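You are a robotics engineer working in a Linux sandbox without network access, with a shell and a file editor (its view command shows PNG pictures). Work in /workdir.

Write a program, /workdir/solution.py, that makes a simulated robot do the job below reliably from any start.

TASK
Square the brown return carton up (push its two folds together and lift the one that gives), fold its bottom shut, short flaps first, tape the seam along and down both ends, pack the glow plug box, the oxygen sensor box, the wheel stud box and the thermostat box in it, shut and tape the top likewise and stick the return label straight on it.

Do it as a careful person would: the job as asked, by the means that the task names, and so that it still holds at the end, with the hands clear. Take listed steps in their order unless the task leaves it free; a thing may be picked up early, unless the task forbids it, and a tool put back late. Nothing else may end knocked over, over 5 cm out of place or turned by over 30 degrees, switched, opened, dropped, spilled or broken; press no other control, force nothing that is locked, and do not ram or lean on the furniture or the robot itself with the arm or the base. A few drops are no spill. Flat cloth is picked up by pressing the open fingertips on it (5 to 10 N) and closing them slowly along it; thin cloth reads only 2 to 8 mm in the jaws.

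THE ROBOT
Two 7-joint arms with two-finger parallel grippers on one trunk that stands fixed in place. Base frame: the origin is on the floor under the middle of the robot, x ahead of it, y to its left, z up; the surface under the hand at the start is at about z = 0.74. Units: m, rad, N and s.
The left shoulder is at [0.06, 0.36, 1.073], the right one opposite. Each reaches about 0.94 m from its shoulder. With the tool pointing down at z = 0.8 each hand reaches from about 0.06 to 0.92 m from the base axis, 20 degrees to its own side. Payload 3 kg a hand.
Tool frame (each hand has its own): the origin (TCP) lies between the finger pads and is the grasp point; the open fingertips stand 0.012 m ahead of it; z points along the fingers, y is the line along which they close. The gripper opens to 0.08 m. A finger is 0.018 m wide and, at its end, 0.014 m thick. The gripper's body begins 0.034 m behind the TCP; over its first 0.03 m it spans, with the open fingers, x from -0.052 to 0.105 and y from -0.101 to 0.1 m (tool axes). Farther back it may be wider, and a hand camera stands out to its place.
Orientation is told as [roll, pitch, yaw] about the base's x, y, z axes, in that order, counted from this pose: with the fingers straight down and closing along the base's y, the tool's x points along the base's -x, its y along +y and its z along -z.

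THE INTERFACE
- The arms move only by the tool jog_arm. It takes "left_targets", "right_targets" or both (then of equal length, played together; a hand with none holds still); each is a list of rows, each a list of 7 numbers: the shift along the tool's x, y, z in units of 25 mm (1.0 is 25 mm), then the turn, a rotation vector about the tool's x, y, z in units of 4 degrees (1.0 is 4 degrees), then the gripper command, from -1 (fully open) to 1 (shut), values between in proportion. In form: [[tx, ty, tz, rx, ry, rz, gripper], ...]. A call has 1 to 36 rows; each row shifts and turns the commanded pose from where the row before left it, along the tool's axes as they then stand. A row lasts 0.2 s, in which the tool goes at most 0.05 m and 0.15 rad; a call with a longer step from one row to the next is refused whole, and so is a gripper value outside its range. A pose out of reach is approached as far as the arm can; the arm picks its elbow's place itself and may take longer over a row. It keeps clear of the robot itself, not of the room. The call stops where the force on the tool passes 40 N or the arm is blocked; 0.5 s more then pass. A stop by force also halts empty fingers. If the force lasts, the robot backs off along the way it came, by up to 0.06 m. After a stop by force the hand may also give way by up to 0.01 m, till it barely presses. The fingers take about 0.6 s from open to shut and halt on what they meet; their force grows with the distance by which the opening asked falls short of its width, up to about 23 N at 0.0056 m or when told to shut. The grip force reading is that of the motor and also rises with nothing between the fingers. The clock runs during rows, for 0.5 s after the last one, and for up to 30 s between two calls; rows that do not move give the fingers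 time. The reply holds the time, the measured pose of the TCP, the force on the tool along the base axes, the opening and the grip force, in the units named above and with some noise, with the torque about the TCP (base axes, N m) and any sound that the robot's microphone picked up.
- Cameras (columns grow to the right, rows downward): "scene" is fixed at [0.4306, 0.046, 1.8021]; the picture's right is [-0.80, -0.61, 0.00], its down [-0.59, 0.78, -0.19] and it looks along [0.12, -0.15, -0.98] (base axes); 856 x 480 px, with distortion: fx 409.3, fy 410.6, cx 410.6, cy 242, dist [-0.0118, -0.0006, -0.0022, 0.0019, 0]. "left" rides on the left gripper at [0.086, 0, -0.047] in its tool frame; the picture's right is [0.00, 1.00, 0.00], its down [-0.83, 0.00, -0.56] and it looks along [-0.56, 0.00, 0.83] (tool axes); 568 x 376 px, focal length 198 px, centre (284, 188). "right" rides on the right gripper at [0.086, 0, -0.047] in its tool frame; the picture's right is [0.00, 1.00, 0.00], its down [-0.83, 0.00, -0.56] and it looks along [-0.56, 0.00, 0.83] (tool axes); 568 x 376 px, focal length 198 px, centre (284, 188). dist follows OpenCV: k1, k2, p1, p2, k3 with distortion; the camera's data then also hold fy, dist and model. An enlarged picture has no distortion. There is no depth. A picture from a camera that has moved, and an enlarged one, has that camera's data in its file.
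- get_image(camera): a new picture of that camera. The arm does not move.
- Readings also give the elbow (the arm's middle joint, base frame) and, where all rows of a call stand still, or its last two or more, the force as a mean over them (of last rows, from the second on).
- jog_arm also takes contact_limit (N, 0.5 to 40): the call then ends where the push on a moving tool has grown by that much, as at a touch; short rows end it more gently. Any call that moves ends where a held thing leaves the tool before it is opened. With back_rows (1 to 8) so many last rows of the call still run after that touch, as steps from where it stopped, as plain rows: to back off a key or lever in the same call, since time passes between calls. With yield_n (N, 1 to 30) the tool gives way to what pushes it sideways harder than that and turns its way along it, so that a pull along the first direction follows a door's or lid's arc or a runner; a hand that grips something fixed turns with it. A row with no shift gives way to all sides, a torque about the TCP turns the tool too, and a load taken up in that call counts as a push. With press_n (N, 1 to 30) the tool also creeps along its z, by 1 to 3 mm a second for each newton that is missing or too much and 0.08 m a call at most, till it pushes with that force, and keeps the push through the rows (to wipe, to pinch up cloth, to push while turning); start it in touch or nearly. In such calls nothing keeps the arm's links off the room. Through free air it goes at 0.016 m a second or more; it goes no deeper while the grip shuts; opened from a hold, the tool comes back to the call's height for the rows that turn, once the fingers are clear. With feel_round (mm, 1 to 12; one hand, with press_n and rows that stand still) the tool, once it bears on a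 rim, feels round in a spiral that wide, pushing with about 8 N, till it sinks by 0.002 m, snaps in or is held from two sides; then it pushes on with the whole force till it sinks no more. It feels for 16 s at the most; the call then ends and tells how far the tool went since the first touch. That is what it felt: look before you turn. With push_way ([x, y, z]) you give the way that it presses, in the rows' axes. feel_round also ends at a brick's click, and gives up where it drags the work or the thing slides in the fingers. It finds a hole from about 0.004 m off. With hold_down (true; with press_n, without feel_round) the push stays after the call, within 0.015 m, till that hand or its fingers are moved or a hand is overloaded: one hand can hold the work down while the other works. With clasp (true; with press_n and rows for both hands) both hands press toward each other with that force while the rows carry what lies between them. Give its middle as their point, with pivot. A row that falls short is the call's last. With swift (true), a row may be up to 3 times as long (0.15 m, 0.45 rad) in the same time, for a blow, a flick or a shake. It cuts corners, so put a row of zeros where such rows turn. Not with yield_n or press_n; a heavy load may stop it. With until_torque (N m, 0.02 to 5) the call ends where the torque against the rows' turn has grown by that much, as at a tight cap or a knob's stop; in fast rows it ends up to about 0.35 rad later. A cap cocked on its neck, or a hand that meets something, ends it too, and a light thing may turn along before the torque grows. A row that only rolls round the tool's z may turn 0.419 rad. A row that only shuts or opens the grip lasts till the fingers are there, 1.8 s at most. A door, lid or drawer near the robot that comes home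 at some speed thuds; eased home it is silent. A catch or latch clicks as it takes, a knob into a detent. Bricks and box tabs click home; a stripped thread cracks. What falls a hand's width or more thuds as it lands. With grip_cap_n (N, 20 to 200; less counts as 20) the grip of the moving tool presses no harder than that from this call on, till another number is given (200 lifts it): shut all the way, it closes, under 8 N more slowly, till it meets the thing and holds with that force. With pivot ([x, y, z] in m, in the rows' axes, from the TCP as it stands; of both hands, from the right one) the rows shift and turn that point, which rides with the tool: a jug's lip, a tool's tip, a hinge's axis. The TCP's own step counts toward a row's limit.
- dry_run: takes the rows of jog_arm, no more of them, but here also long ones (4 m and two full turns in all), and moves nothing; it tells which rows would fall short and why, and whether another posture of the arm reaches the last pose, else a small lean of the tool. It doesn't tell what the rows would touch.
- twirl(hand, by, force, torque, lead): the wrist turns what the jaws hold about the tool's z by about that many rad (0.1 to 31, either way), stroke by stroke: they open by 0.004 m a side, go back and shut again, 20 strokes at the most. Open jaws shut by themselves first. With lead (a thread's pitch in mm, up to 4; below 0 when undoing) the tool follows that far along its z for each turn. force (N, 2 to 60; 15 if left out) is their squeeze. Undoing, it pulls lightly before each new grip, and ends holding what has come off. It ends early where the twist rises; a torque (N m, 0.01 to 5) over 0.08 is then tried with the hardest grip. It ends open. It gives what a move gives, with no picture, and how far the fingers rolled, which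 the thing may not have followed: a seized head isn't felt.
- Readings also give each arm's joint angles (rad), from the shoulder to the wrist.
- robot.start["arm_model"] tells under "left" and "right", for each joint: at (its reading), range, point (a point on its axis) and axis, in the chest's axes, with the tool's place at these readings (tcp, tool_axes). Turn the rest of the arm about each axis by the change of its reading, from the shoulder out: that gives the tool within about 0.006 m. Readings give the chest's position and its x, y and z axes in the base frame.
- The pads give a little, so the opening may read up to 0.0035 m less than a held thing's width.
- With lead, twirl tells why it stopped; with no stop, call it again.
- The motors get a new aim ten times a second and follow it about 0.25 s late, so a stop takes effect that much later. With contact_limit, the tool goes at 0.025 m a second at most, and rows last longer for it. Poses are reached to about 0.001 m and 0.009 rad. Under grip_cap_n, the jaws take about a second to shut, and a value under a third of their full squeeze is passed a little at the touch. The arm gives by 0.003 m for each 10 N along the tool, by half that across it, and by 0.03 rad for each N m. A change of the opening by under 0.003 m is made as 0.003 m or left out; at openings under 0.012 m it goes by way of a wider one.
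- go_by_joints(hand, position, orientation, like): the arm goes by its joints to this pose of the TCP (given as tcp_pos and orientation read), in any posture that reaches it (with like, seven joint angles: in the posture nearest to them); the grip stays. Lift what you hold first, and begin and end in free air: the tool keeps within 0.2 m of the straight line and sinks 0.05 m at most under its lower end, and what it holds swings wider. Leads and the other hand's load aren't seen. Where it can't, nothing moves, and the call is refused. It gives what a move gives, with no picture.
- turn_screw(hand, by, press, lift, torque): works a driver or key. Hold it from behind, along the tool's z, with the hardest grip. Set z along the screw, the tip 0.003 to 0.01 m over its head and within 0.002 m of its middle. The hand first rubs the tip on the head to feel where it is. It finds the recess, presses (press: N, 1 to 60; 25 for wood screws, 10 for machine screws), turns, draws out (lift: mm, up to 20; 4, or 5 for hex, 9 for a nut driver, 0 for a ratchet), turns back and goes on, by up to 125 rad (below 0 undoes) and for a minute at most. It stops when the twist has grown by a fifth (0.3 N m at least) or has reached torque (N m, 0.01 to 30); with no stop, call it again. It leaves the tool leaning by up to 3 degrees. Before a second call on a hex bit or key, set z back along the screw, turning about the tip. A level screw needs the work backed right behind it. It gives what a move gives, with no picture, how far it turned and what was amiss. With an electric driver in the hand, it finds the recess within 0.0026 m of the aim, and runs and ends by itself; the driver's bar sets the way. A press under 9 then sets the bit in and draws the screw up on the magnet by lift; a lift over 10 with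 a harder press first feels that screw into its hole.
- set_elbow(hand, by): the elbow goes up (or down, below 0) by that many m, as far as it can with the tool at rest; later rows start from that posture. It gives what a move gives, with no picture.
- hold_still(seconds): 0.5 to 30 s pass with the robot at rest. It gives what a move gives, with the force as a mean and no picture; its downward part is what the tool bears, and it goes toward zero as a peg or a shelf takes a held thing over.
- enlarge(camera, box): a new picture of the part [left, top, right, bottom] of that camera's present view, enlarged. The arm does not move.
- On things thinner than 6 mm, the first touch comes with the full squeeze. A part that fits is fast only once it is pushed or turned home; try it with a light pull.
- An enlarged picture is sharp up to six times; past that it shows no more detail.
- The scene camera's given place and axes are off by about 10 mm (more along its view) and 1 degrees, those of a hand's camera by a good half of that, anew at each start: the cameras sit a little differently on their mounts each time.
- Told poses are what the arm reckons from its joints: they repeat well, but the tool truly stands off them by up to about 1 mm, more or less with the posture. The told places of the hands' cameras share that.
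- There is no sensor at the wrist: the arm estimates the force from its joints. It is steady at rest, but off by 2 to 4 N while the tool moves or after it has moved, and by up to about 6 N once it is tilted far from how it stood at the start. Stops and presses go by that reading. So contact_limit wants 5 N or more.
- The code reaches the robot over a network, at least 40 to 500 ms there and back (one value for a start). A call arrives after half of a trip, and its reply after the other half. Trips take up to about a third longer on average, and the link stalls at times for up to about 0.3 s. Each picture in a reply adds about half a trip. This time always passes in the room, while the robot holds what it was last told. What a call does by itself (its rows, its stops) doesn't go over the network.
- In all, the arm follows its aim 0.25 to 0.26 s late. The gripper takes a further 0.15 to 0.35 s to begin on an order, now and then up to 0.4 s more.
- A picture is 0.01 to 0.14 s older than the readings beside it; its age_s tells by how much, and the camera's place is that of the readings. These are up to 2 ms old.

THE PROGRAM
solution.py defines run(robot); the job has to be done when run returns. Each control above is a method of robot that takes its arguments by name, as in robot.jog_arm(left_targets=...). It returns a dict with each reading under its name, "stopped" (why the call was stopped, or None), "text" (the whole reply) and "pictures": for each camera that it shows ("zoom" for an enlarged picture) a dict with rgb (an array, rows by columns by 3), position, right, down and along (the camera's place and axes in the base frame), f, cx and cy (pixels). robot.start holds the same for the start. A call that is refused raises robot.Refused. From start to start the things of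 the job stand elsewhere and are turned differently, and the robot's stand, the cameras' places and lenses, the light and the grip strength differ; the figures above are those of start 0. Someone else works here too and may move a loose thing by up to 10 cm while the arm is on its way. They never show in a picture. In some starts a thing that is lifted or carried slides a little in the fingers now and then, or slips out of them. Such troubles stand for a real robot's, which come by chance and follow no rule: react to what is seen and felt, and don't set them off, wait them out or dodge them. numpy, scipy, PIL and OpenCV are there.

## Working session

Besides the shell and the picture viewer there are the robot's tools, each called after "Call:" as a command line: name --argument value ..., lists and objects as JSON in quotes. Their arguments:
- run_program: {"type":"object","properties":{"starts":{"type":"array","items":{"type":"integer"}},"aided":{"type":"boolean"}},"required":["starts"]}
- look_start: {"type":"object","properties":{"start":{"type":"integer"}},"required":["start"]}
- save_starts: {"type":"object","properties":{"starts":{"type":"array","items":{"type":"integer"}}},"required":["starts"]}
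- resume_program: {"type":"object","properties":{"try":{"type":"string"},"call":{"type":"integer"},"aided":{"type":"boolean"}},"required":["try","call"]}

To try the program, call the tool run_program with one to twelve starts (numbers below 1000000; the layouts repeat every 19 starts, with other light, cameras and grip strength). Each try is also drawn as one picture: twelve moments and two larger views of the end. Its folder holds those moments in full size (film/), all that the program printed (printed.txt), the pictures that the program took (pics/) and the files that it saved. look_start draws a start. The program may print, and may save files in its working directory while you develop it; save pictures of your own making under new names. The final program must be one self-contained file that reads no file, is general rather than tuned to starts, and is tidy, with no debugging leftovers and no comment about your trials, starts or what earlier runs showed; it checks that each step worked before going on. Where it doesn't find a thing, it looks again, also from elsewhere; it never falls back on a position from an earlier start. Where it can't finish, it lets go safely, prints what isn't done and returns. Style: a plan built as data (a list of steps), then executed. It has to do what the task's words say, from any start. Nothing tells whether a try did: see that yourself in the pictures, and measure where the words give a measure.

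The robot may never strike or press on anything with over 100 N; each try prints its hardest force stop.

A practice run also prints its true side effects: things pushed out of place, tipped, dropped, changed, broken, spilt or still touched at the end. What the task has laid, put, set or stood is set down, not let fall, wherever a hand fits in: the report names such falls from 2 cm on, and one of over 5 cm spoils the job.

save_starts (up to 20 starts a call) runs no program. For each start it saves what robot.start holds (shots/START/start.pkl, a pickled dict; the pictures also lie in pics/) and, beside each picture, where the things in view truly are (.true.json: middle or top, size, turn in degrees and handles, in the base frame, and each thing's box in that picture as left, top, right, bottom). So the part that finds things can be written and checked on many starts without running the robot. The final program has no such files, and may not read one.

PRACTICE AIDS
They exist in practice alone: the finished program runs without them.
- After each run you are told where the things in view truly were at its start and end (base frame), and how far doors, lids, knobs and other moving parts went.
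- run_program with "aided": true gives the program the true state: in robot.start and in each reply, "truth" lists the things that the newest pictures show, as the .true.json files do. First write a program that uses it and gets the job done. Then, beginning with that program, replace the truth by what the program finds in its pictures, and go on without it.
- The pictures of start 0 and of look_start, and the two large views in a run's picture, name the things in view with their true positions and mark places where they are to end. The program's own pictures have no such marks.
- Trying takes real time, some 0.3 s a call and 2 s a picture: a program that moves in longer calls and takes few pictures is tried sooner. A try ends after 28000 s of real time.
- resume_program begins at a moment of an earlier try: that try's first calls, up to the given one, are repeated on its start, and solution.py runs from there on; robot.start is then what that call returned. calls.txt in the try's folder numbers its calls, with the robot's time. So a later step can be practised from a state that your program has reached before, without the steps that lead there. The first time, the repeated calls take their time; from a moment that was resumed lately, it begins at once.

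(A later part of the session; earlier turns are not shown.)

```bash
cd /workdir; dev/LL | grep -vE "^== [012] |^left [0-9]|^station|MOVED red|thud$" | cut -c1-170
```

```text
##### 098_start141
== round 0
   posture [-0.1 -0.2 -0.1  2.3 -0.   1.1 -0.2]
#75 t=84 grip | r e=[-1,0,0] F=[0,-2,2] g=22.0/31
beside [-1.5  1.5  1.1  1.8 -2.1 -0.2 -1.8] [True, True]
drop (-0.176, 0.156, -50)
   gun fit 0.63 0.0236
TROUBLE the tape gun is nowhere to be seen
#127   S  
END 127 t=154
##### 098_start145
#31   see oxygen sensor box  FACE err [0. 0.] -1
== round 0
   posture [-0.1 -0.2 -0.1  2.3 -0.   1.1 -0.1]
#61 t=69 grip | r e=[1,0,1] F=[1,-1,3] g=22.0/45
#64   !jog_arm stopped in row 6 (right hand): the held thing left the tool
ose(carton, -wall - 0.09, 0.08, -50), step=0.03)
<run_path>.Trouble: a move was cut short: stopped in row 6 (right hand): the held thing left the tool; the commanded pose is now the measured one

#66   S fail carton=[12,-75,2]/-98/0 red=[106,-435,29]/45/0 wheel=[121,134,20]/98/0
END 66 t=72
##### 098_start146
== round 0
   posture [-0.1 -0.2 -0.1  2.3 -0.   1.1 -0.1]
#57   see tape gun hover NONE
#61 t=69 grip | r e=[0,0,1] F=[-2,-2,3] g=21.9/25
beside [-1.6  1.5  1.1  1.8 -2.4 -0.3 -1.6] [True, True]
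drop (-0.226, 0.08, -50)
#76   !dry_run right hand would fall short: row 3, 4, 5, 6 (row 3: joint 5, 6 at its end (1 is at the shoulder); short by 0.008 m and 0.175 rad; another posture of the ar
   by joints right
   gun fit 0.88 0.0233
#97   see tape gun  from home [-38 -51  47] yaw 84 tilt 92 ('err', [1, 0, -1], 90)
#107 t=129 nudged | r e=[0,0,0] F=[-3,0,1] g=0.0
   gun fit 0.86 0.0252
#126   see tape gun  from home [ 38 -44  26] yaw 72 tilt 2 ('err', [1, 0, -2], 0)
#131 t=160 grip | r e=[-1,1,0] F=[-1,0,3] g=21.9/24
#135 t=167 set down | r e=[-1,1,0] F=[0,0,0] g=21.9/24
   gun fit 0.89 0.0257
#155   see tape gun  from home [ 1  1 27] yaw -17 tilt 1 ('err', [1, 0, -1], 0)
== round 1
   posture [-0.  -0.2 -0.1  2.3 -0.   1.1 -0.1]
#166   see tape gun hover NONE
#170 t=216 grip | r e=[-1,0,0] F=[0,1,4] g=21.9/24
beside [-1.6  1.5  1.1  1.8 -2.3 -0.3 -1.6] [True, True]
drop (-0.176, 0.156, -50)
   gun fit 0.91 0.0212
#206   see tape gun  from home [-144  163   54] yaw 117 tilt 97 ('err', [1, 1, -2], 92)
TROUBLE the hand does not get at the tape gun
#207   S  red=[-46,-201,57]/117/92
   gun fit 0.90 0.0217
#233   see tape gun  from home [-145  162   55] yaw 116 tilt 95 ('err', [0, 1, -1], 92)
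TROUBLE the hand does not get at the tape gun
#234   S  red=[-46,-201,57]/117/92
   gun fit 0.90 0.0218
#260   see tape gun  from home [-145  162   56] yaw 117 tilt 94 ('err', [0, 1, 0], 92)
TROUBLE the hand does not get at the tape gun
#261   S  red=[-46,-201,57]/117/92
   gun fit 0.90 0.0217
#287   see tape gun  from home [-145  162   55] yaw 117 tilt 94 ('err', [0, 1, -1], 92)
TROUBLE the hand does not get at the tape gun
#288   S  red=[-46,-201,57]/117/92
END 288 t=361
##### 098_start154
== round 0
   posture [-0.1 -0.2 -0.1  2.3 -0.   1.1 -0.1]
#61 t=65 grip | r e=[-1,1,0] F=[-3,-1,0] g=22.0/44
beside [-1.6  1.4  1.   1.8 -2.2 -0.4 -1.6] [True, True]
drop (-0.176, 0.156, -50)
#76   !dry_run right hand would fall short: row 3, 4, 5, 6 (row 3: joint 5, 6 at its end (1 is at the shoulder); short by 0.006 m and 0.157 rad; another posture of the ar
   by joints right
   gun fit 0.88 0.0220
#97   see tape gun  from home [ -4 -43  47] yaw 100 tilt 92 ('err', [0, 1, -1], 90)
#106 t=125 nudged | r e=[0,1,0] F=[0,1,-1] g=0.0
   gun fit 0.86 0.0247
#125   see tape gun  from home [ 79 -20  29] yaw 91 tilt 4 ('err', [1, 0, 0], 0)
#130 t=155 grip | r e=[0,1,1] F=[0,-2,1] g=22.0/44
#134 t=162 set down | r e=[0,1,0] F=[0,-1,-2] g=22.0/44
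   gun fit 0.89 0.0256
#154   see tape gun  from home [ 0  2 27] yaw -4 tilt 1 ('err', [0, 0, -1], 0)
== round 1
   posture [-0.6 -0.2  0.4  2.3  0.1  1.1 -0.2]
#169 t=210 grip | r e=[-1,1,-1] F=[-4,0,5] g=22.0/44
beside [-1.7  1.4  1.1  1.8 -2.4 -0.4 -1.5] [True, True]
drop (-0.176, 0.156, -50)
#184   !dry_run right hand would fall short: row 3, 4, 5, 6 (row 3: joint 5, 6 at its end (1 is at the shoulder); short by 0.006 m and 0.157 rad; another posture of the a
   by joints right
   gun fit 0.90 0.0219
#205   see tape gun  from home [ 9 32 48] yaw 113 tilt 92 ('err', [0, 2, 0], 90)
#215 t=273 nudged | r e=[0,-1,4] F=[-4,-1,8] g=0.0
   gun fit 0.87 0.0230
#234   see tape gun  from home [99 78 47] yaw 117 tilt 91 ('err', [0, 2, -1], 90)
#244 t=306 nudged | r e=[0,1,-1] F=[-2,0,-2] g=0.0
   gun fit 0.88 0.0245
#263   see tape gun  from home [170 121  29] yaw 113 tilt 7 ('err', [2, 0, 0], 0)
#266   !jog_arm stopped in row 4 (right hand): F changed by as much as was asked
TROUBLE a move was cut short: stopped in row 4 (right hand): the force on the tool changed by as much as was asked; the commanded pose now lies on the row's line, as far 
#267   S  red=[202,-251,29]/114/0
   gun fit 0.88 0.0245
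#293   see tape gun  from home [173 118  28] yaw 114 tilt 6 ('err', [1, 1, 0], 0)
#296   !jog_arm stopped in row 4 (right hand): F changed by as much as was asked
TROUBLE a move was cut short: stopped in row 4 (right hand): the force on the tool changed by as much as was asked; the commanded pose now lies on the row's line, as far 
#297   S  red=[204,-255,29]/114/0
   gun fit 0.89 0.0243
#323   see tape gun  from home [177 114  28] yaw 114 tilt 7 ('err', [2, 0, 0], 0)
#326   !jog_arm stopped in row 4 (right hand): F changed by as much as was asked
TROUBLE a move was cut short: stopped in row 4 (right hand): the force on the tool changed by as much as was asked; the commanded pose now lies on the row's line, as far 
#327   S  red=[206,-258,29]/115/0
   gun fit 0.88 0.0244
#355   see tape gun  from home [179 113  27] yaw 115 tilt 6 ('err', [2, 0, -1], 0)
#358   !jog_arm stopped in row 4 (right hand): F changed by as much as was asked
TROUBLE a move was cut short: stopped in row 4 (right hand): the force on the tool changed by as much as was asked; the commanded pose now lies on the row's line, as far 
#359   S  red=[210,-263,29]/116/0
END 359 t=467
##### 098_start158
== round 0
   posture [-0.1 -0.2 -0.   2.3 -0.   1.1 -0.2]
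#61 t=61 grip | r e=[1,0,0] F=[1,-1,0] g=22.0/27
#65   !dry_run right hand would fall short: row 4, 5, 6, 7, 8 (row 4: joint 4, 6 at its end (1 is at the shoulder); short by 0.074 m and 0.349 rad; another posture of the
#66   !dry_run right hand would fall short: row 3, 4, 5, 6, 7, 8 (row 3: joint 6, 7 at its end (1 is at the shoulder); short by 0.023 m and 0.07 rad; another posture of t
beside [-2.4  1.7  1.1  2.5 -1.2  0.1 -3.1] [False, False]
drop (-0.2, 0.2, 0)
#71   !jog_arm right hand out of reach, approached as far as the arm can: row 2 (row 2: joint 1, 4 at its end (1 is at the shoulder); short by 0.007 m and 0.0 rad)
#79   !dry_run right hand would fall short: row 2, 3, 4, 5, 6 (row 2: joint 1, 4, 7 at its end (1 is at the shoulder); short by 0.032 m and 0.838 rad; another posture of 
   by joints right
#80   !jog_arm right hand out of reach, approached as far as the arm can: row 1 (row 1: joint 1, 4, 7 at its end (1 is at the shoulder); short by 0.026 m and 0.0 rad)
   gun fit 0.88 0.0220
#100   see tape gun  from home [ 57 -46  49] yaw 109 tilt 92 ('err', [0, 4, 0], 90)
#112 t=125 nudged | r e=[0,0,0] F=[0,-1,-1] g=0.0
   gun fit 0.86 0.0243
#131   see tape gun  from home [135 -27  28] yaw 100 tilt 5 ('err', [0, 2, 0], 0)
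#136 t=154 grip | r e=[0,1,2] F=[0,-3,3] g=22.0/27
#140 t=160 set down | r e=[-1,1,2] F=[1,0,-1] g=22.0/27
   gun fit 0.86 0.0257
#162   see tape gun  from home [-1  3 27] yaw 7 tilt 0 ('err', [0, 2, -1], 0)
== round 1
   posture [-0.5 -0.2  0.3  2.3  0.1  1.1 -0.2]
#177 t=208 grip | r e=[0,1,0] F=[2,-1,0] g=22.0/27
#181   !dry_run right hand would fall short: row 4, 5, 6, 7, 8 (row 4: joint 4, 6 at its end (1 is at the shoulder); short by 0.076 m and 0.349 rad; another posture of th
#182   !dry_run right hand would fall short: row 3, 4, 5, 6, 7, 8 (row 3: joint 6, 7 at its end (1 is at the shoulder); short by 0.023 m and 0.07 rad; another posture of 
beside [-2.4  1.7  1.1  2.5 -1.2  0.1 -3.1] [False, False]
drop (-0.226, 0.08, -50)
   gun fit 0.84 0.0293
#213   see tape gun  from home [22 -2 86] yaw 94 tilt 92 ('err', [0, 2, 0], 90)
TROUBLE there is nothing firm under the fingers
#228   S  red=[3,-421,59]/94/90
   gun fit 0.88 0.0220
#254   see tape gun  from home [ 21 -87  46] yaw 95 tilt 93 ('err', [0, 3, -2], 90)
#264 t=315 nudged | r e=[1,1,-1] F=[-2,0,0] g=0.0
   gun fit 0.86 0.0243
#283   see tape gun  from home [117 -78  27] yaw 103 tilt 4 ('err', [0, 2, -1], 0)
#288 t=344 grip | r e=[1,2,0] F=[0,0,2] g=22.0/27
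#292 t=352 set down | r e=[-1,2,0] F=[1,1,-5] g=22.0/27
   gun fit 0.86 0.0256
#314   see tape gun  from home [-1  4 27] yaw 7 tilt 0 ('err', [1, 2, -1], 0)
== round 2
   posture [-0.5 -0.2  0.3  2.3  0.1  1.1 -0.2]
#329 t=400 grip | r e=[0,1,1] F=[3,-1,1] g=22.0/27
#333   !dry_run right hand would fall short: row 4, 5, 6, 7, 8 (row 4: joint 4, 6 at its end (1 is at the shoulder); short by 0.076 m and 0.349 rad; another posture of th
#334   !dry_run right hand would fall short: row 3, 4, 5, 6, 7, 8 (row 3: joint 6, 7 at its end (1 is at the shoulder); short by 0.023 m and 0.07 rad; another posture of 
beside [-2.4  1.7  1.1  2.5 -1.2  0.1 -3.1] [False, False]
drop (-0.226, 0.08, -50)
   gun fit 0.85 0.0288
#365   see tape gun  from home [21 -3 85] yaw 91 tilt 92 ('err', [-1, 1, -1], 90)
TROUBLE there is nothing firm under the fingers
#380   S  red=[-1,-423,59]/92/90
   gun fit 0.88 0.0222
#406   see tape gun  from home [ 16 -87  46] yaw 92 tilt 93 ('err', [0, 3, -2], 90)
#416 t=505 nudged | r e=[0,0,-1] F=[0,1,0] g=0.0
   gun fit 0.85 0.0243
#435   see tape gun  from home [ 92 -93  27] yaw 86 tilt 6 ('err', [1, 2, -1], 0)
#440 t=534 grip | r e=[1,0,0] F=[1,-2,1] g=22.0/27
#444 t=541 set down | r e=[1,1,-1] F=[2,0,-4] g=22.0/27
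   gun fit 0.86 0.0257
#466   see tape gun  from home [ 2  3 27] yaw 7 tilt 1 ('err', [0, 2, -1], 0)
END 466 t=563
```

```bash
cd /workdir; wc -l src/*; cat src/B
```

```text
      3 src/B
      7 src/R
    284 src/a_core.py
    196 src/b_1poses.py
     48 src/b_2room.py
    166 src/b_3sight.py
    251 src/b_4finders.py
    166 src/c_1survey.py
    168 src/c_2layout.py
    245 src/c_3carton.py
    350 src/c_4things.py
     93 src/c_9plan.py
      0 src/old
      1 src/t0.py
      3 src/t1.py
     32 src/t2.py
     16 src/t3.py
     20 src/t4.py
     17 src/t5.py
     17 src/t6.py
      4 src/tr.py
    112 src/z_dev.py
   2199 total
#!/bin/bash
# build: B [dev script ...]
cd /workdir/src; cat a_core.py b_*.py c_*.py z_dev.py "$@" > ../solution.py; python3 -c "import ast;ast.parse(open('/workdir/solution.py').read())"wc: src/old: Is a directory
```

```bash
cd /workdir/src; cat a_core.py b_1poses.py
```

```text
from collections import namedtuple
from itertools import combinations, product

import cv2
import numpy as np
from scipy.optimize import least_squares, minimize
from scipy.spatial.transform import Rotation

# ---------------------------------------------------------------- geometry

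D = np.pi / 180
TABLE = 0.74
EX, EY, UP = np.eye(3)
DOWN = np.diag([-1.0, 1.0, -1.0])
SIDE = {'left': 1, 'right': -1}
TIP = 0.012
OPEN = 0.08


class Trouble(Exception):
    """A step could not be done."""


def turn(vector):
    return Rotation.from_rotvec(vector).as_matrix()


def rotvec(matrix):
    return Rotation.from_matrix(matrix).as_rotvec()


def axes(z, y):
    """The tool axes with the fingers along z, closing as nearly along y as they can."""
    z = np.array(z, float) / np.linalg.norm(z)
    y = y - z * (y @ z)
    y = y / np.linalg.norm(y)
    return np.column_stack([np.cross(y, z), y, z])


def upright(yaw=0.0, pitch=0.0):
    """A hand that points down, turned by yaw; a positive pitch raises its camera. In degrees."""
    return turn(UP * yaw * D) @ turn(EY * pitch * D) @ DOWN


def wrap(angle, period=360.0):
    return (angle + period / 2) % period - period / 2


class Pose:
    """A place and axes of the TCP, with the opening that is wanted there (None keeps it)."""

    def __init__(self, p, R, gap=None):
        self.p, self.R, self.gap = np.array(p, float), R, gap

    def moved(self, by):
        return Pose(self.p + by, self.R, self.gap)

    def raised(self, by):
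        return self.moved(UP * by)

    def at_height(self, z):
        return self.raised(TABLE + z - self.p[2])

    def opened(self, gap):
        return Pose(self.p, self.R, gap)


class Frame:
    """A spot on the table with a heading in degrees; z counts from the table top."""

    def __init__(self, xy, yaw):
        self.o, self.yaw, self.R = np.array([xy[0], xy[1], TABLE]), yaw, turn(UP * yaw * D)

    def at(self, x, y, z=0.0):
        return self.o + self.R @ [x, y, z]

    def place(self, points):
        return points @ self.R.T + self.o

    def local(self, points):
        return (points - self.o) @ self.R

    def shifted(self, x, y, yaw=0.0):
        return Frame(self.at(x, y), self.yaw + yaw)

    def toward(self, other, share):
        return Frame(self.o + (other.o - self.o) * share, self.yaw + wrap(other.yaw - self.yaw) * share)

    def pose(self, p, R, gap=None):
        return Pose(self.at(*p), self.R @ R, gap)

    def tips(self, p, R, gap=None):
        """The pose that has the middle of the fingertips at p."""
        return self.pose(np.array(p) - R[:, 2] * TIP, R, gap)


# ---------------------------------------------------------------- the arms

SHOULDER = {hand: np.array([0.06, 0.36 * side, 1.073]) for hand, side in SIDE.items()}
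READY = {hand: Pose([0.54, 0.44 * side, 1.08], upright(), OPEN) for hand, side in SIDE.items()}
PARK = {hand: Pose([0.31, 0.54 * side, 1.09], upright(), OPEN) for hand, side in SIDE.items()}


def bearing(hand, p):
    """The direction of p from the shoulder, in degrees."""
    d = p - SHOULDER[hand]
    return np.arctan2(d[1], d[0]) / D


def lean_and_yaw(hand, pose):
    """A pose's lean off straight down, and its yaw within the turn that the wrist has."""
    lean = np.cross(-UP, pose.R[:, 2])
    lean *= np.arccos(np.clip(-pose.R[2, 2], -1, 1)) / (np.linalg.norm(lean) + 1e-12)
    flat = turn(-lean) @ pose.R @ DOWN
    middle = bearing(hand, pose.p) - 45 * SIDE[hand]
    return lean, middle + wrap(np.arctan2(flat[1, 0], flat[0, 0]) / D - middle)


def wrist_room(hand, pose):
    """About how many degrees the last joint is from its stops at this pose."""
    return 164 - abs(lean_and_yaw(hand, pose)[1] - bearing(hand, pose.p) + 45 * SIDE[hand])


def reach_room(hand, pose):
    """About how far the pose is inside the arm's reach."""
    d = pose.p - pose.R[:, 2] * 0.207 - SHOULDER[hand]
    along = d @ pose.R[:, 2]
    return 0.719 - np.hypot(along, np.sqrt(max(0.0, d @ d - along ** 2)) - 0.088)


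def within_reach(hand, pose):
    """The pose, drawn toward the shoulder if the arm would be stretched."""
    inward = (SHOULDER[hand] - pose.p) * [1, 1, 0]
    return pose.moved(inward / np.linalg.norm(inward) * 1.2 * max(0.0, 0.015 - reach_room(hand, pose)))


class Arms:
    """Moves the hands through poses and keeps track of what they were last told."""

    def __init__(self, robot):
        self.robot, self.model = robot, robot.start['arm_model']
        self.now = robot.hold_still(seconds=0.5)
        self.aim = {hand: self.pose(hand).opened(0.0 if self.now[hand + '_gripper_force'] > 5 else self.gap(hand)) for hand in SIDE}
        self.heard = ''

    def pose(self, hand):
        return Pose(self.now[hand + '_tcp_pos'], Rotation.from_euler('xyz', self.now[hand + '_orientation']).as_matrix() @ DOWN)

    def force(self, hand):
        return np.array(self.now[hand + '_wrist_force'])

    def gap(self, hand):
        return self.now[hand + '_finger_gap']

    def holds(self, hand):
        return self.gap(hand) > 0.0015 and self.now[hand + '_gripper_force'] > 8

    def joints(self, hand):
        return np.array(self.now[hand + '_joint angles'])

    def wait(self, seconds):
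        self.now = self.robot.hold_still(seconds=seconds)

    def resync(self, *hands):
        self.aim.update({hand: self.pose(hand).opened(self.aim[hand].gap) for hand in hands or SIDE})

    def rows(self, ways, step, swing):
        """The rows that take the hands through their ways together, and the aims at the end."""
        rows, aims = {hand: [] for hand in ways}, {hand: self.aim[hand] for hand in ways}
        for goals in zip(*ways.values()):
            legs = {hand: (goal.p - aims[hand].p, rotvec(aims[hand].R.T @ goal.R)) for hand, goal in zip(ways, goals)}
            count = max(1, *(int(np.ceil(max(np.linalg.norm(d) / step, np.linalg.norm(r) / swing))) for d, r in legs.values()))
            for hand, goal in zip(ways, goals):
                (d, r), start = legs[hand], aims[hand]
                gap = start.gap if goal.gap is None else goal.gap
                for k in range(count):
                    shift = (start.R @ turn(r * k / count)).T @ d / count
                    rows[hand].append([*map(float, shift / 0.025), *map(float, r / count / (4 * D)), float(np.clip(1 - gap / 0.04, -1, 1))])
                aims[hand] = goal.opened(gap)
        return rows, aims

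    def reaches(self, **ways):
        rows, _ = self.rows(ways, 1.0, 2.0)
        try:
            return 'every row is in reach' in self.robot.dry_run(**{hand + '_targets': r for hand, r in rows.items()})['text']
        except self.robot.Refused:
            return False

    def move(self, left=None, right=None, step=0.035, swing=0.12, must=True, **options):
        """Goes through the poses; tells whether it got there, or with must raises where it did not."""
        ways = {hand: way if isinstance(way, list) else [way] for hand, way in (('left', left), ('right', right)) if way}
        rows, aims = self.rows(ways, step, swing)
        self.heard = ''
        for first in range(0, len(next(iter(rows.values()))), 36):
            self.now = self.robot.jog_arm(**{hand + '_targets': r[first:first + 36] for hand, r in rows.items()}, **options)
            lines = self.now['text'].split('\n')
            self.heard += ' '.join(line[6:] for line in lines if line.startswith('heard:'))
            why = self.now['stopped'] or next((line for line in lines if 'out of reach' in line), None)
            if why:
                for hand, r in rows.items():
                    self.aim[hand] = self.aim[hand].opened((1 - r[min(first + 35, len(r) - 1)][6]) * 0.04)
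                self.resync()
                if must:
                    raise Trouble('a move was cut short: ' + why)
                return False
        self.aim.update(aims)
        return True

    def arc(self, hand, goal, height):
        """Poses that lead up, over at the height and down to the goal, turning the way the wrist can."""
        start = self.aim[hand]
        top = max(TABLE + height, min(start.p[2], goal.p[2]))
        ends = [within_reach(hand, pose.raised(max(0.0, top - pose.p[2]))) for pose in (start, goal)]
        (lean0, yaw0), (lean1, yaw1) = (lean_and_yaw(hand, pose) for pose in ends)
        way = [ends[0].opened(None)]
        for k in np.linspace(0, 1, 5)[1:]:
            R = turn(lean0 + (lean1 - lean0) * k) @ upright(yaw0 + (yaw1 - yaw0) * k)
            way.append(Pose(ends[0].p + (ends[1].p - ends[0].p) * k, R, goal.gap))
        return way + [goal]

    def swing_to(self, hand, goal, like=None):
        """Goes by the joints, into the given posture or else into one with the elbow up; tells whether there was a way."""
        if like is None:
            side, heading = -SIDE[hand], bearing(hand, goal.p)
            like = [side * heading * D, 0.3, 0.0, 2.0, 0.0, 0.85, side * (heading - lean_and_yaw(hand, goal)[1]) * D]
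        angles = Rotation.from_matrix(goal.R @ DOWN).as_euler('xyz')
        try:
            self.now = self.robot.go_by_joints(hand=hand, position=goal.p.tolist(), orientation=angles.tolist(), like=list(map(float, like)))
        except self.robot.Refused:
            return False
        if self.now['stopped']:
            self.resync()
            raise Trouble('a swing was cut short: ' + self.now['stopped'])
        self.aim[hand] = goal.opened(self.aim[hand].gap)
        return True

    def pose_at(self, hand, angles):
        model, R, t = self.model[hand], np.eye(3), np.zeros(3)
        for axis, point, zero, angle in zip(model['axis'], model['point'], model['at'], angles):
            axis, point = R @ axis, R @ point + t
            Q = turn(axis / np.linalg.norm(axis) * (angle - zero))
            R, t = Q @ R, Q @ (t - point) + point
        _, y, z = np.array(model['tool_axes'])
        return Pose(R @ model['tcp'] + t + self.now['chest position'], R @ axes(z, y))

    def take_posture(self, hand, angles):
        """Goes by the joints to these joint angles, in shorter swings if a long one is refused."""
        if not self.swing_to(hand, self.pose_at(hand, angles), angles):
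            if np.abs(self.joints(hand) - angles).max() < 0.3:
                raise Trouble(f'the {hand} arm finds no way into its posture')
            self.take_posture(hand, (self.joints(hand) + angles) / 2)
            self.take_posture(hand, angles)

    def travel(self, height, left=None, right=None, step=0.045):
        """Takes one hand or both to their goals, crossing at no less than the height."""
        ways = {hand: self.arc(hand, goal, height) for hand, goal in (('left', left), ('right', right)) if goal}
        if self.reaches(**ways):
            self.move(**ways, step=step, swing=0.14)
        elif left and right:
            self.travel(height, left=left, step=step)
            self.travel(height, right=right, step=step)
        else:
            (hand, way), = ways.items()
            log('   by joints', hand)
            self.move(**{hand: way[0].raised(0.05)}, step=step, must=False)
            if not self.swing_to(hand, way[-2].raised(0.05)):
                raise Trouble(f'the {hand} hand finds no way to its goal')
            self.move(**{hand: way[-2:]}, step=step)
        astray = {hand: way[-1] for hand, way in ways.items() if np.linalg.norm(self.pose(hand).p - way[-1].p) > 0.008}
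        if astray:
            log('   astray', {h: np.round((self.pose(h).p - p.p) * 1000) for h, p in astray.items()})
            self.resync(*astray)
            self.move(**astray, step=0.01)

    def raise_elbow(self, hand):
        self.now = self.robot.set_elbow(hand=hand, by=0.3)

    def straighten(self, *hands, gap=OPEN):
        """Brings the arms to where they wait, in their plain posture with the elbow up."""
        self.travel(0.33, **{hand: READY[hand].opened(gap) for hand in hands})
        for hand in hands:
            if np.abs(self.joints(hand)[[2, 4]]).max() > 0.6:
                self.raise_elbow(hand)
                self.swing_to(hand, READY[hand])
# ---------------------------------------------------------------- the things and the hand poses for them

LENGTH, WIDTH, FLAP = 0.124, 0.089, 0.086
MIDDLE_TO_FLAP_END, MIDDLE_TO_SHUT = 0.136, 0.052
RIM = {'bottom': 0.1865, 'top': 0.103}
FLOOR, LID = 0.004, 0.106
SHIFT, LONG_PITCH = 0.10, -22
CARRYING = {'left': 0.26, 'right': 0.38}
BOXES = {'glow plug box': (0.100, 0.042, 0.028), 'oxygen sensor box': (0.090, 0.050, 0.045),
         'wheel stud box': (0.050, 0.060, 0.040), 'thermostat box': (0.056, 0.056, 0.050)}
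LEFT_ROW, MIDDLE_ROW, RIGHT_ROW = (0.061, 30), (0.003, 0), (-0.062, -25)
Berth = namedtuple('Berth', 'pitch off_centre x rows')
BERTHS = {'glow plug box': Berth(22, 0.0, 0.008, (LEFT_ROW, RIGHT_ROW)),
          'oxygen sensor box': Berth(9, 0.0, -0.006, (RIGHT_ROW, LEFT_ROW, MIDDLE_ROW)),
          'wheel stud box': Berth(12, 0.014, -0.009, (MIDDLE_ROW, LEFT_ROW, RIGHT_ROW)),
          'thermostat box': Berth(22, -0.016, 0.029, (MIDDLE_ROW, LEFT_ROW, RIGHT_ROW))}
PUSHING = ((2, 0.015), (3, 0.015), (4, 0.015), (6, 0.012), (8, 0.009), (12, 0.006), (16, 0.004))
LIFTING = ((22, 0.003), (30, 0.002), (40, 0.001), (50, 0), (60, 0), (70, 0), (80, 0), (88, 0, 0.01), (95, 0, 0.012))
GENTLE, FIRM, TAPE_FORCE = 20, 200, 9
ANY_GRASP = ((0, 0.0), (20, 0.0), (0, 0.01), (0, -0.01), (15, 0.0, 16), (15, 0.0, -16))
SPLAY = {'short': dict(left=85, right=85), 'long': dict(left=100, right=78)}
GUN_PARTS = ((0.036, 0.009, (0.108, 0.066, 0.058)), (0.036, 0.009, (0.066, 0.108, 0.058)),
             (-0.088, -0.017, (0.13, 0.03, 0.045)), (0.115, -0.04, (0.08, 0.05, 0.056)))
ROLLER, HANDLE, ROLLER_RADIUS = np.array([0.1415, -0.0505, 0.0]), np.array([-0.050, -0.017, -0.002]), 0.012
HANDLE_END, GUN_MIDDLE = np.array([-0.138, -0.017, -0.002]), 0.029
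CAMERA, SIGHT = np.array([0.086, 0.0, -0.047]), 22
PINNING = ((0.04, 0.05, -150), (0.06, 0.05, -150), (0.04, 0.04, -179), (0.065, 0.06, -179))
GUN_GRASP = upright(0, -20)
WAY_TO_TAPING = [[-0.2, 0.0, 0.0, 2.0, 0.0, 1.15, -0.2], [-1.03, -0.09, 0.95, 2.09, -0.62, 1.24, -0.65],
                 [-1.8, -0.2, 1.83, 2.19, -1.2, 1.3, -1.11], [-1.83, 1.15, 1.49, 2.23, -1.85, -0.02, -2.02]]


def sin(degrees):
    return np.sin(degrees * D)


def cos(degrees):
    return np.cos(degrees * D)


def edge_pose(blank, hand, y, z, lean):
    """Shut fingers across the blank's length, their inner edge at (y, z), leaning outward."""
    R = upright(-90 * SIDE[hand], -lean)
    return blank.tips(np.array([0, y, z]) + R[:, 0] * 0.009, R, 0.0)


def sliding_pose(blank, hand, z, lean):
    """Shut fingers on the flat carton; to reach farther the left hand leans toward its shoulder."""
    if hand == 'left' and lean:
        return blank.tips([-0.03, 0.06, z + 0.009 * sin(lean)], upright(135, lean), 0.0)
    return blank.tips([0, -0.095 + 0.12 * SIDE[hand], z], upright(-90 * SIDE[hand], 2), 0.0)


def squaring_poses(blank, angle, squeeze=0.0, below=0.008):
    """Both hands at the folds when the end walls have risen by the angle."""
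    shift = -SHIFT * np.clip((angle - 20) / 60, 0, 1)
    lean, z = np.interp(angle, [55, 75], [2, 8]), np.interp(angle, [55, 70], [0.0033, 0.007])
    block = np.array([0.040 * cos(lean) - 0.058 * sin(lean), z + 0.058 * cos(lean) + 0.040 * sin(lean)])
    give = max(0, block[0] + 0.004 / sin(angle) - (block[1] - 0.004) / np.tan(angle * D)) if angle > 30 else 0
    left = edge_pose(blank, 'left', 0.121 + give - squeeze + shift, z, lean)
    right = edge_pose(blank, 'right', -0.122 - 0.17 * cos(angle) - 0.002 * sin(angle) + squeeze + shift,
                      0.004 + 0.17 * sin(angle) - below, np.interp(angle, [70, 95], [0, 10]))
    return left, right


def hook_pose(blank, angle, press):
    """The right hand on the risen fold: fingertips on the end wall, the gripper's body on the top wall."""
    lean = min(angle - 105, 20)
    rise = min(0.058 * cos(lean) - 0.022 * sin(lean), 0.058 * cos(lean) - 0.043 * sin(lean))
    z = 0.008 + 0.17 * sin(angle) - rise - press
    return edge_pose(blank, 'right', -0.12 - 0.004 / sin(angle) - (z - 0.004) / np.tan(angle * D) - SHIFT, z, -lean)


def clasp_pose(hand, off):
    """Fingertips on an end wall of the standing carton, or off it by so much, from the carton's middle."""
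    side, lean = SIDE[hand], 86
    R = turn(EY * -35 * D) @ axes([0, -side * sin(lean), -cos(lean)], side * EX)
    return Pose([-0.055, side * (LENGTH + off), 0.015] - R[:, 2] * TIP, R, 0.03)


def pinch_pose(gap, back=0.0):
    """The left hand on the left short flap of the lying carton, or back from it by so much, from the carton's middle."""
    return Pose([-0.125 - back, LENGTH - 0.002, 0.012], upright(180, 70), gap)


def rolled_pose(carton, middle, roll, pose):
    """Where a pose on the carton gets to when the carton's middle is at that height and it has rolled away from the robot."""
    R = turn(EY * roll * D)
    return carton.pose(UP * middle + R @ pose.p, R @ pose.R, pose.gap)


def flap_pose(carton, hand, kind, rim, angle, radius, lean, gap=OPEN, face=1, along=0.0, pitch=0.0):
    """The hand's inner finger on a flap at this angle (0 upright, 90 shut), on its outer face or (face -1) its inner."""
    side = SIDE[hand]
    out = side * EY if kind == 'short' else -side * EX
    hinge = out * (LENGTH - 0.002) + UP * (rim - 0.0035) if kind == 'short' else out * (WIDTH - 0.002) + UP * rim + EY * along
    up, normal = UP * cos(angle) - out * sin(angle), face * (out * cos(angle) + UP * sin(angle))
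    across = out * cos(lean) - UP * sin(lean)
    R = axes(-UP * cos(lean) - out * sin(lean), across * (side if kind == 'short' else -1)) @ turn(EY * pitch * D)
    finger = hinge + up * radius + normal * (0.002 + 0.007 * abs(normal @ across) + 0.009 * abs(normal @ R[:, 0]))
    overhang = (FLAP - radius) * max(0.0, sin(-angle - lean)) * (face > 0)
    return carton.tips(finger + across * (gap / 2 + 0.007 + overhang), R, gap)


def folding_pose(carton, hand, kind, rim, angle, aside=-0.009):
    """A hand that folds a flap in; it leans outward to get under one that is bent out."""
    radius = np.interp(angle, [0, 90, 130], [0.057, 0.044, 0.036])
    stretch = np.interp(carton.o[0], [0.57, 0.65], [0, 1])
    under, over = (18, 29) if kind == 'short' else (27, 29 + 13 * stretch) if hand == 'left' else (12 - 9 * stretch, 29 - 13 * stretch)
    lean = np.interp(angle, [-30, 50], [under if rim == RIM['top'] else 5, over])
    return flap_pose(carton, hand, kind, rim, angle, radius, lean, np.interp(angle, [-30, 0], [0.0, OPEN]),
                     along=aside * SIDE[hand], pitch=LONG_PITCH * (kind == 'long'))


def keeper_pose(carton, z, roll=0):
    """The left hand with its body across both short top flaps at that height, and its shut fingers between them."""
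    return carton.pose([-0.056, 0, z - 0.034], turn(EX * -roll * D) @ upright(0, -3), 0.0)


def splay_pose(carton, hand, kind, angle):
    return flap_pose(carton, hand, kind, RIM['top'], angle, 0.062, np.interp(angle, [-50, 0], [0, 12]),
                     np.interp(angle, [-60, -20], [0.036, OPEN]), face=-1, along=-0.009 * SIDE[hand], pitch=LONG_PITCH * (kind == 'long'))


def seam_pose(carton, z, y=0.093, lean=35):
    """An open hand with one fingertip on each side of the seam, leaning to the left or, below 0, to the right."""
    return carton.tips([0, y, z + 0.009 * sin(abs(lean))], upright(90 if lean < 0 else -90, -abs(lean)), OPEN)


def pinning_way(carton, rim, x, y, yaw):
    """The left hand's way over the right arm and down onto the shut carton."""
    spots = (0, 0.5, 0.25, -90), (x, 0.16, 0.22, yaw), (x, y, 0.15, yaw), (x, y, 0.07, yaw)
    way = [within_reach('left', carton.tips([x, y, rim + z], upright(yaw), OPEN)) for x, y, z, yaw in spots]
    return way + [carton.tips([x, y, rim], upright(yaw), OPEN)]


def gun_pose(carton, y, z, tilt):
    """The right hand when the gun's roller is at (y, z) over the seam and its handle tilts to the left."""
    head, side = -(cos(tilt) * UP + sin(tilt) * EY), sin(tilt) * UP - cos(tilt) * EY
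    G = np.column_stack([head, side, np.cross(head, side)])
    return carton.pose(np.array([0, y, z]) + G @ (HANDLE - ROLLER), G @ GUN_GRASP, 0.0)


def gun_grasp(gun):
    """The hold for work on a gun that lies hub up; the hand leans so that the handle's end bears on its camera."""
    return gun.pose(HANDLE + UP * GUN_MIDDLE, GUN_GRASP, 0.056)


def end_grasps(gun):
    """The ways to take a gun, given by its middle and axes, by the very end of its handle."""
    across = gun.R[:, 1]
    return [Pose(gun.p + gun.R @ HANDLE_END, axes(across * across[2] - UP, side * across) @ turn(EY * pitch * D), 0.046)
            for pitch in (0, 20, -20, 40, -40) for side in (1, -1)]


def laying_pose(gun, yaw, angle):
    """The hand at the handle's end while the gun, its roller on the table, sinks to this angle on the way to lying there."""
    length, height = ROLLER[0] + ROLLER_RADIUS - HANDLE_END[0], HANDLE_END[2] + GUN_MIDDLE
    x = HANDLE_END[0] + length * (1 - cos(angle)) + height * sin(angle) + 0.04 * angle / 90
    return gun.pose([x, HANDLE_END[1], length * sin(angle) + height * cos(angle)], turn(EY * -0.4 * angle * D) @ upright(yaw))


def box_grasps(box, pitch, off_centre, roll=0):
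    """The ways to take a box from above, with the opening to come in with."""
    length, width, height = box.size
    R = turn(EX * roll * D) @ upright(0, pitch)
    return [box.frame.shifted(0, 0, yaw).pose([-off_centre, 0, height - 0.001], R, min(OPEN, across + 0.02))
            for yaw, across in ((0, width), (90, length), (180, width), (270, length)) if across < 0.07]


def inside_pose(carton, x, y, z, pitch, roll=0.0, gap=None):
    """The left hand in the open carton, its camera on the far side; a positive roll raises its left end."""
    return carton.pose([x, y, z], turn(EX * roll * D) @ upright(180, pitch), gap)


def label_pose(label, x, z, gap, tilt=40):
    """Fingers that close in the upright plane of the label's length, their tips at (x, z)."""
    return label.tips([x, 0, z], axes([cos(tilt), 0, -sin(tilt)], UP), gap)


def dab_pose(label, x, y, z, gap=0.0):
    """The right hand's fingertips on a spot of the label, leaning away from the hand that holds it."""
    return label.tips([x, y, z + 0.009 * sin(27)], upright(180, -27), gap)


def lookout_pose(hand, spot, height, yaw=0, steepest=15):
    """The open hand with its camera at that height and the spot well in view, from as nearly above as the arm reaches."""
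    for pitch in range(steepest, -25, -5):
        R = upright(yaw, pitch)
        sight = R @ [-sin(SIGHT), 0, cos(SIGHT)]
        pose = Pose(spot + sight * (TABLE + height - spot[2]) / sight[2] - R @ CAMERA, R, OPEN)
        if reach_room(hand, pose) > 0.04:
            break
    return within_reach(hand, pose.moved(EX * max(0.0, 0.36 - pose.p[0])))
```

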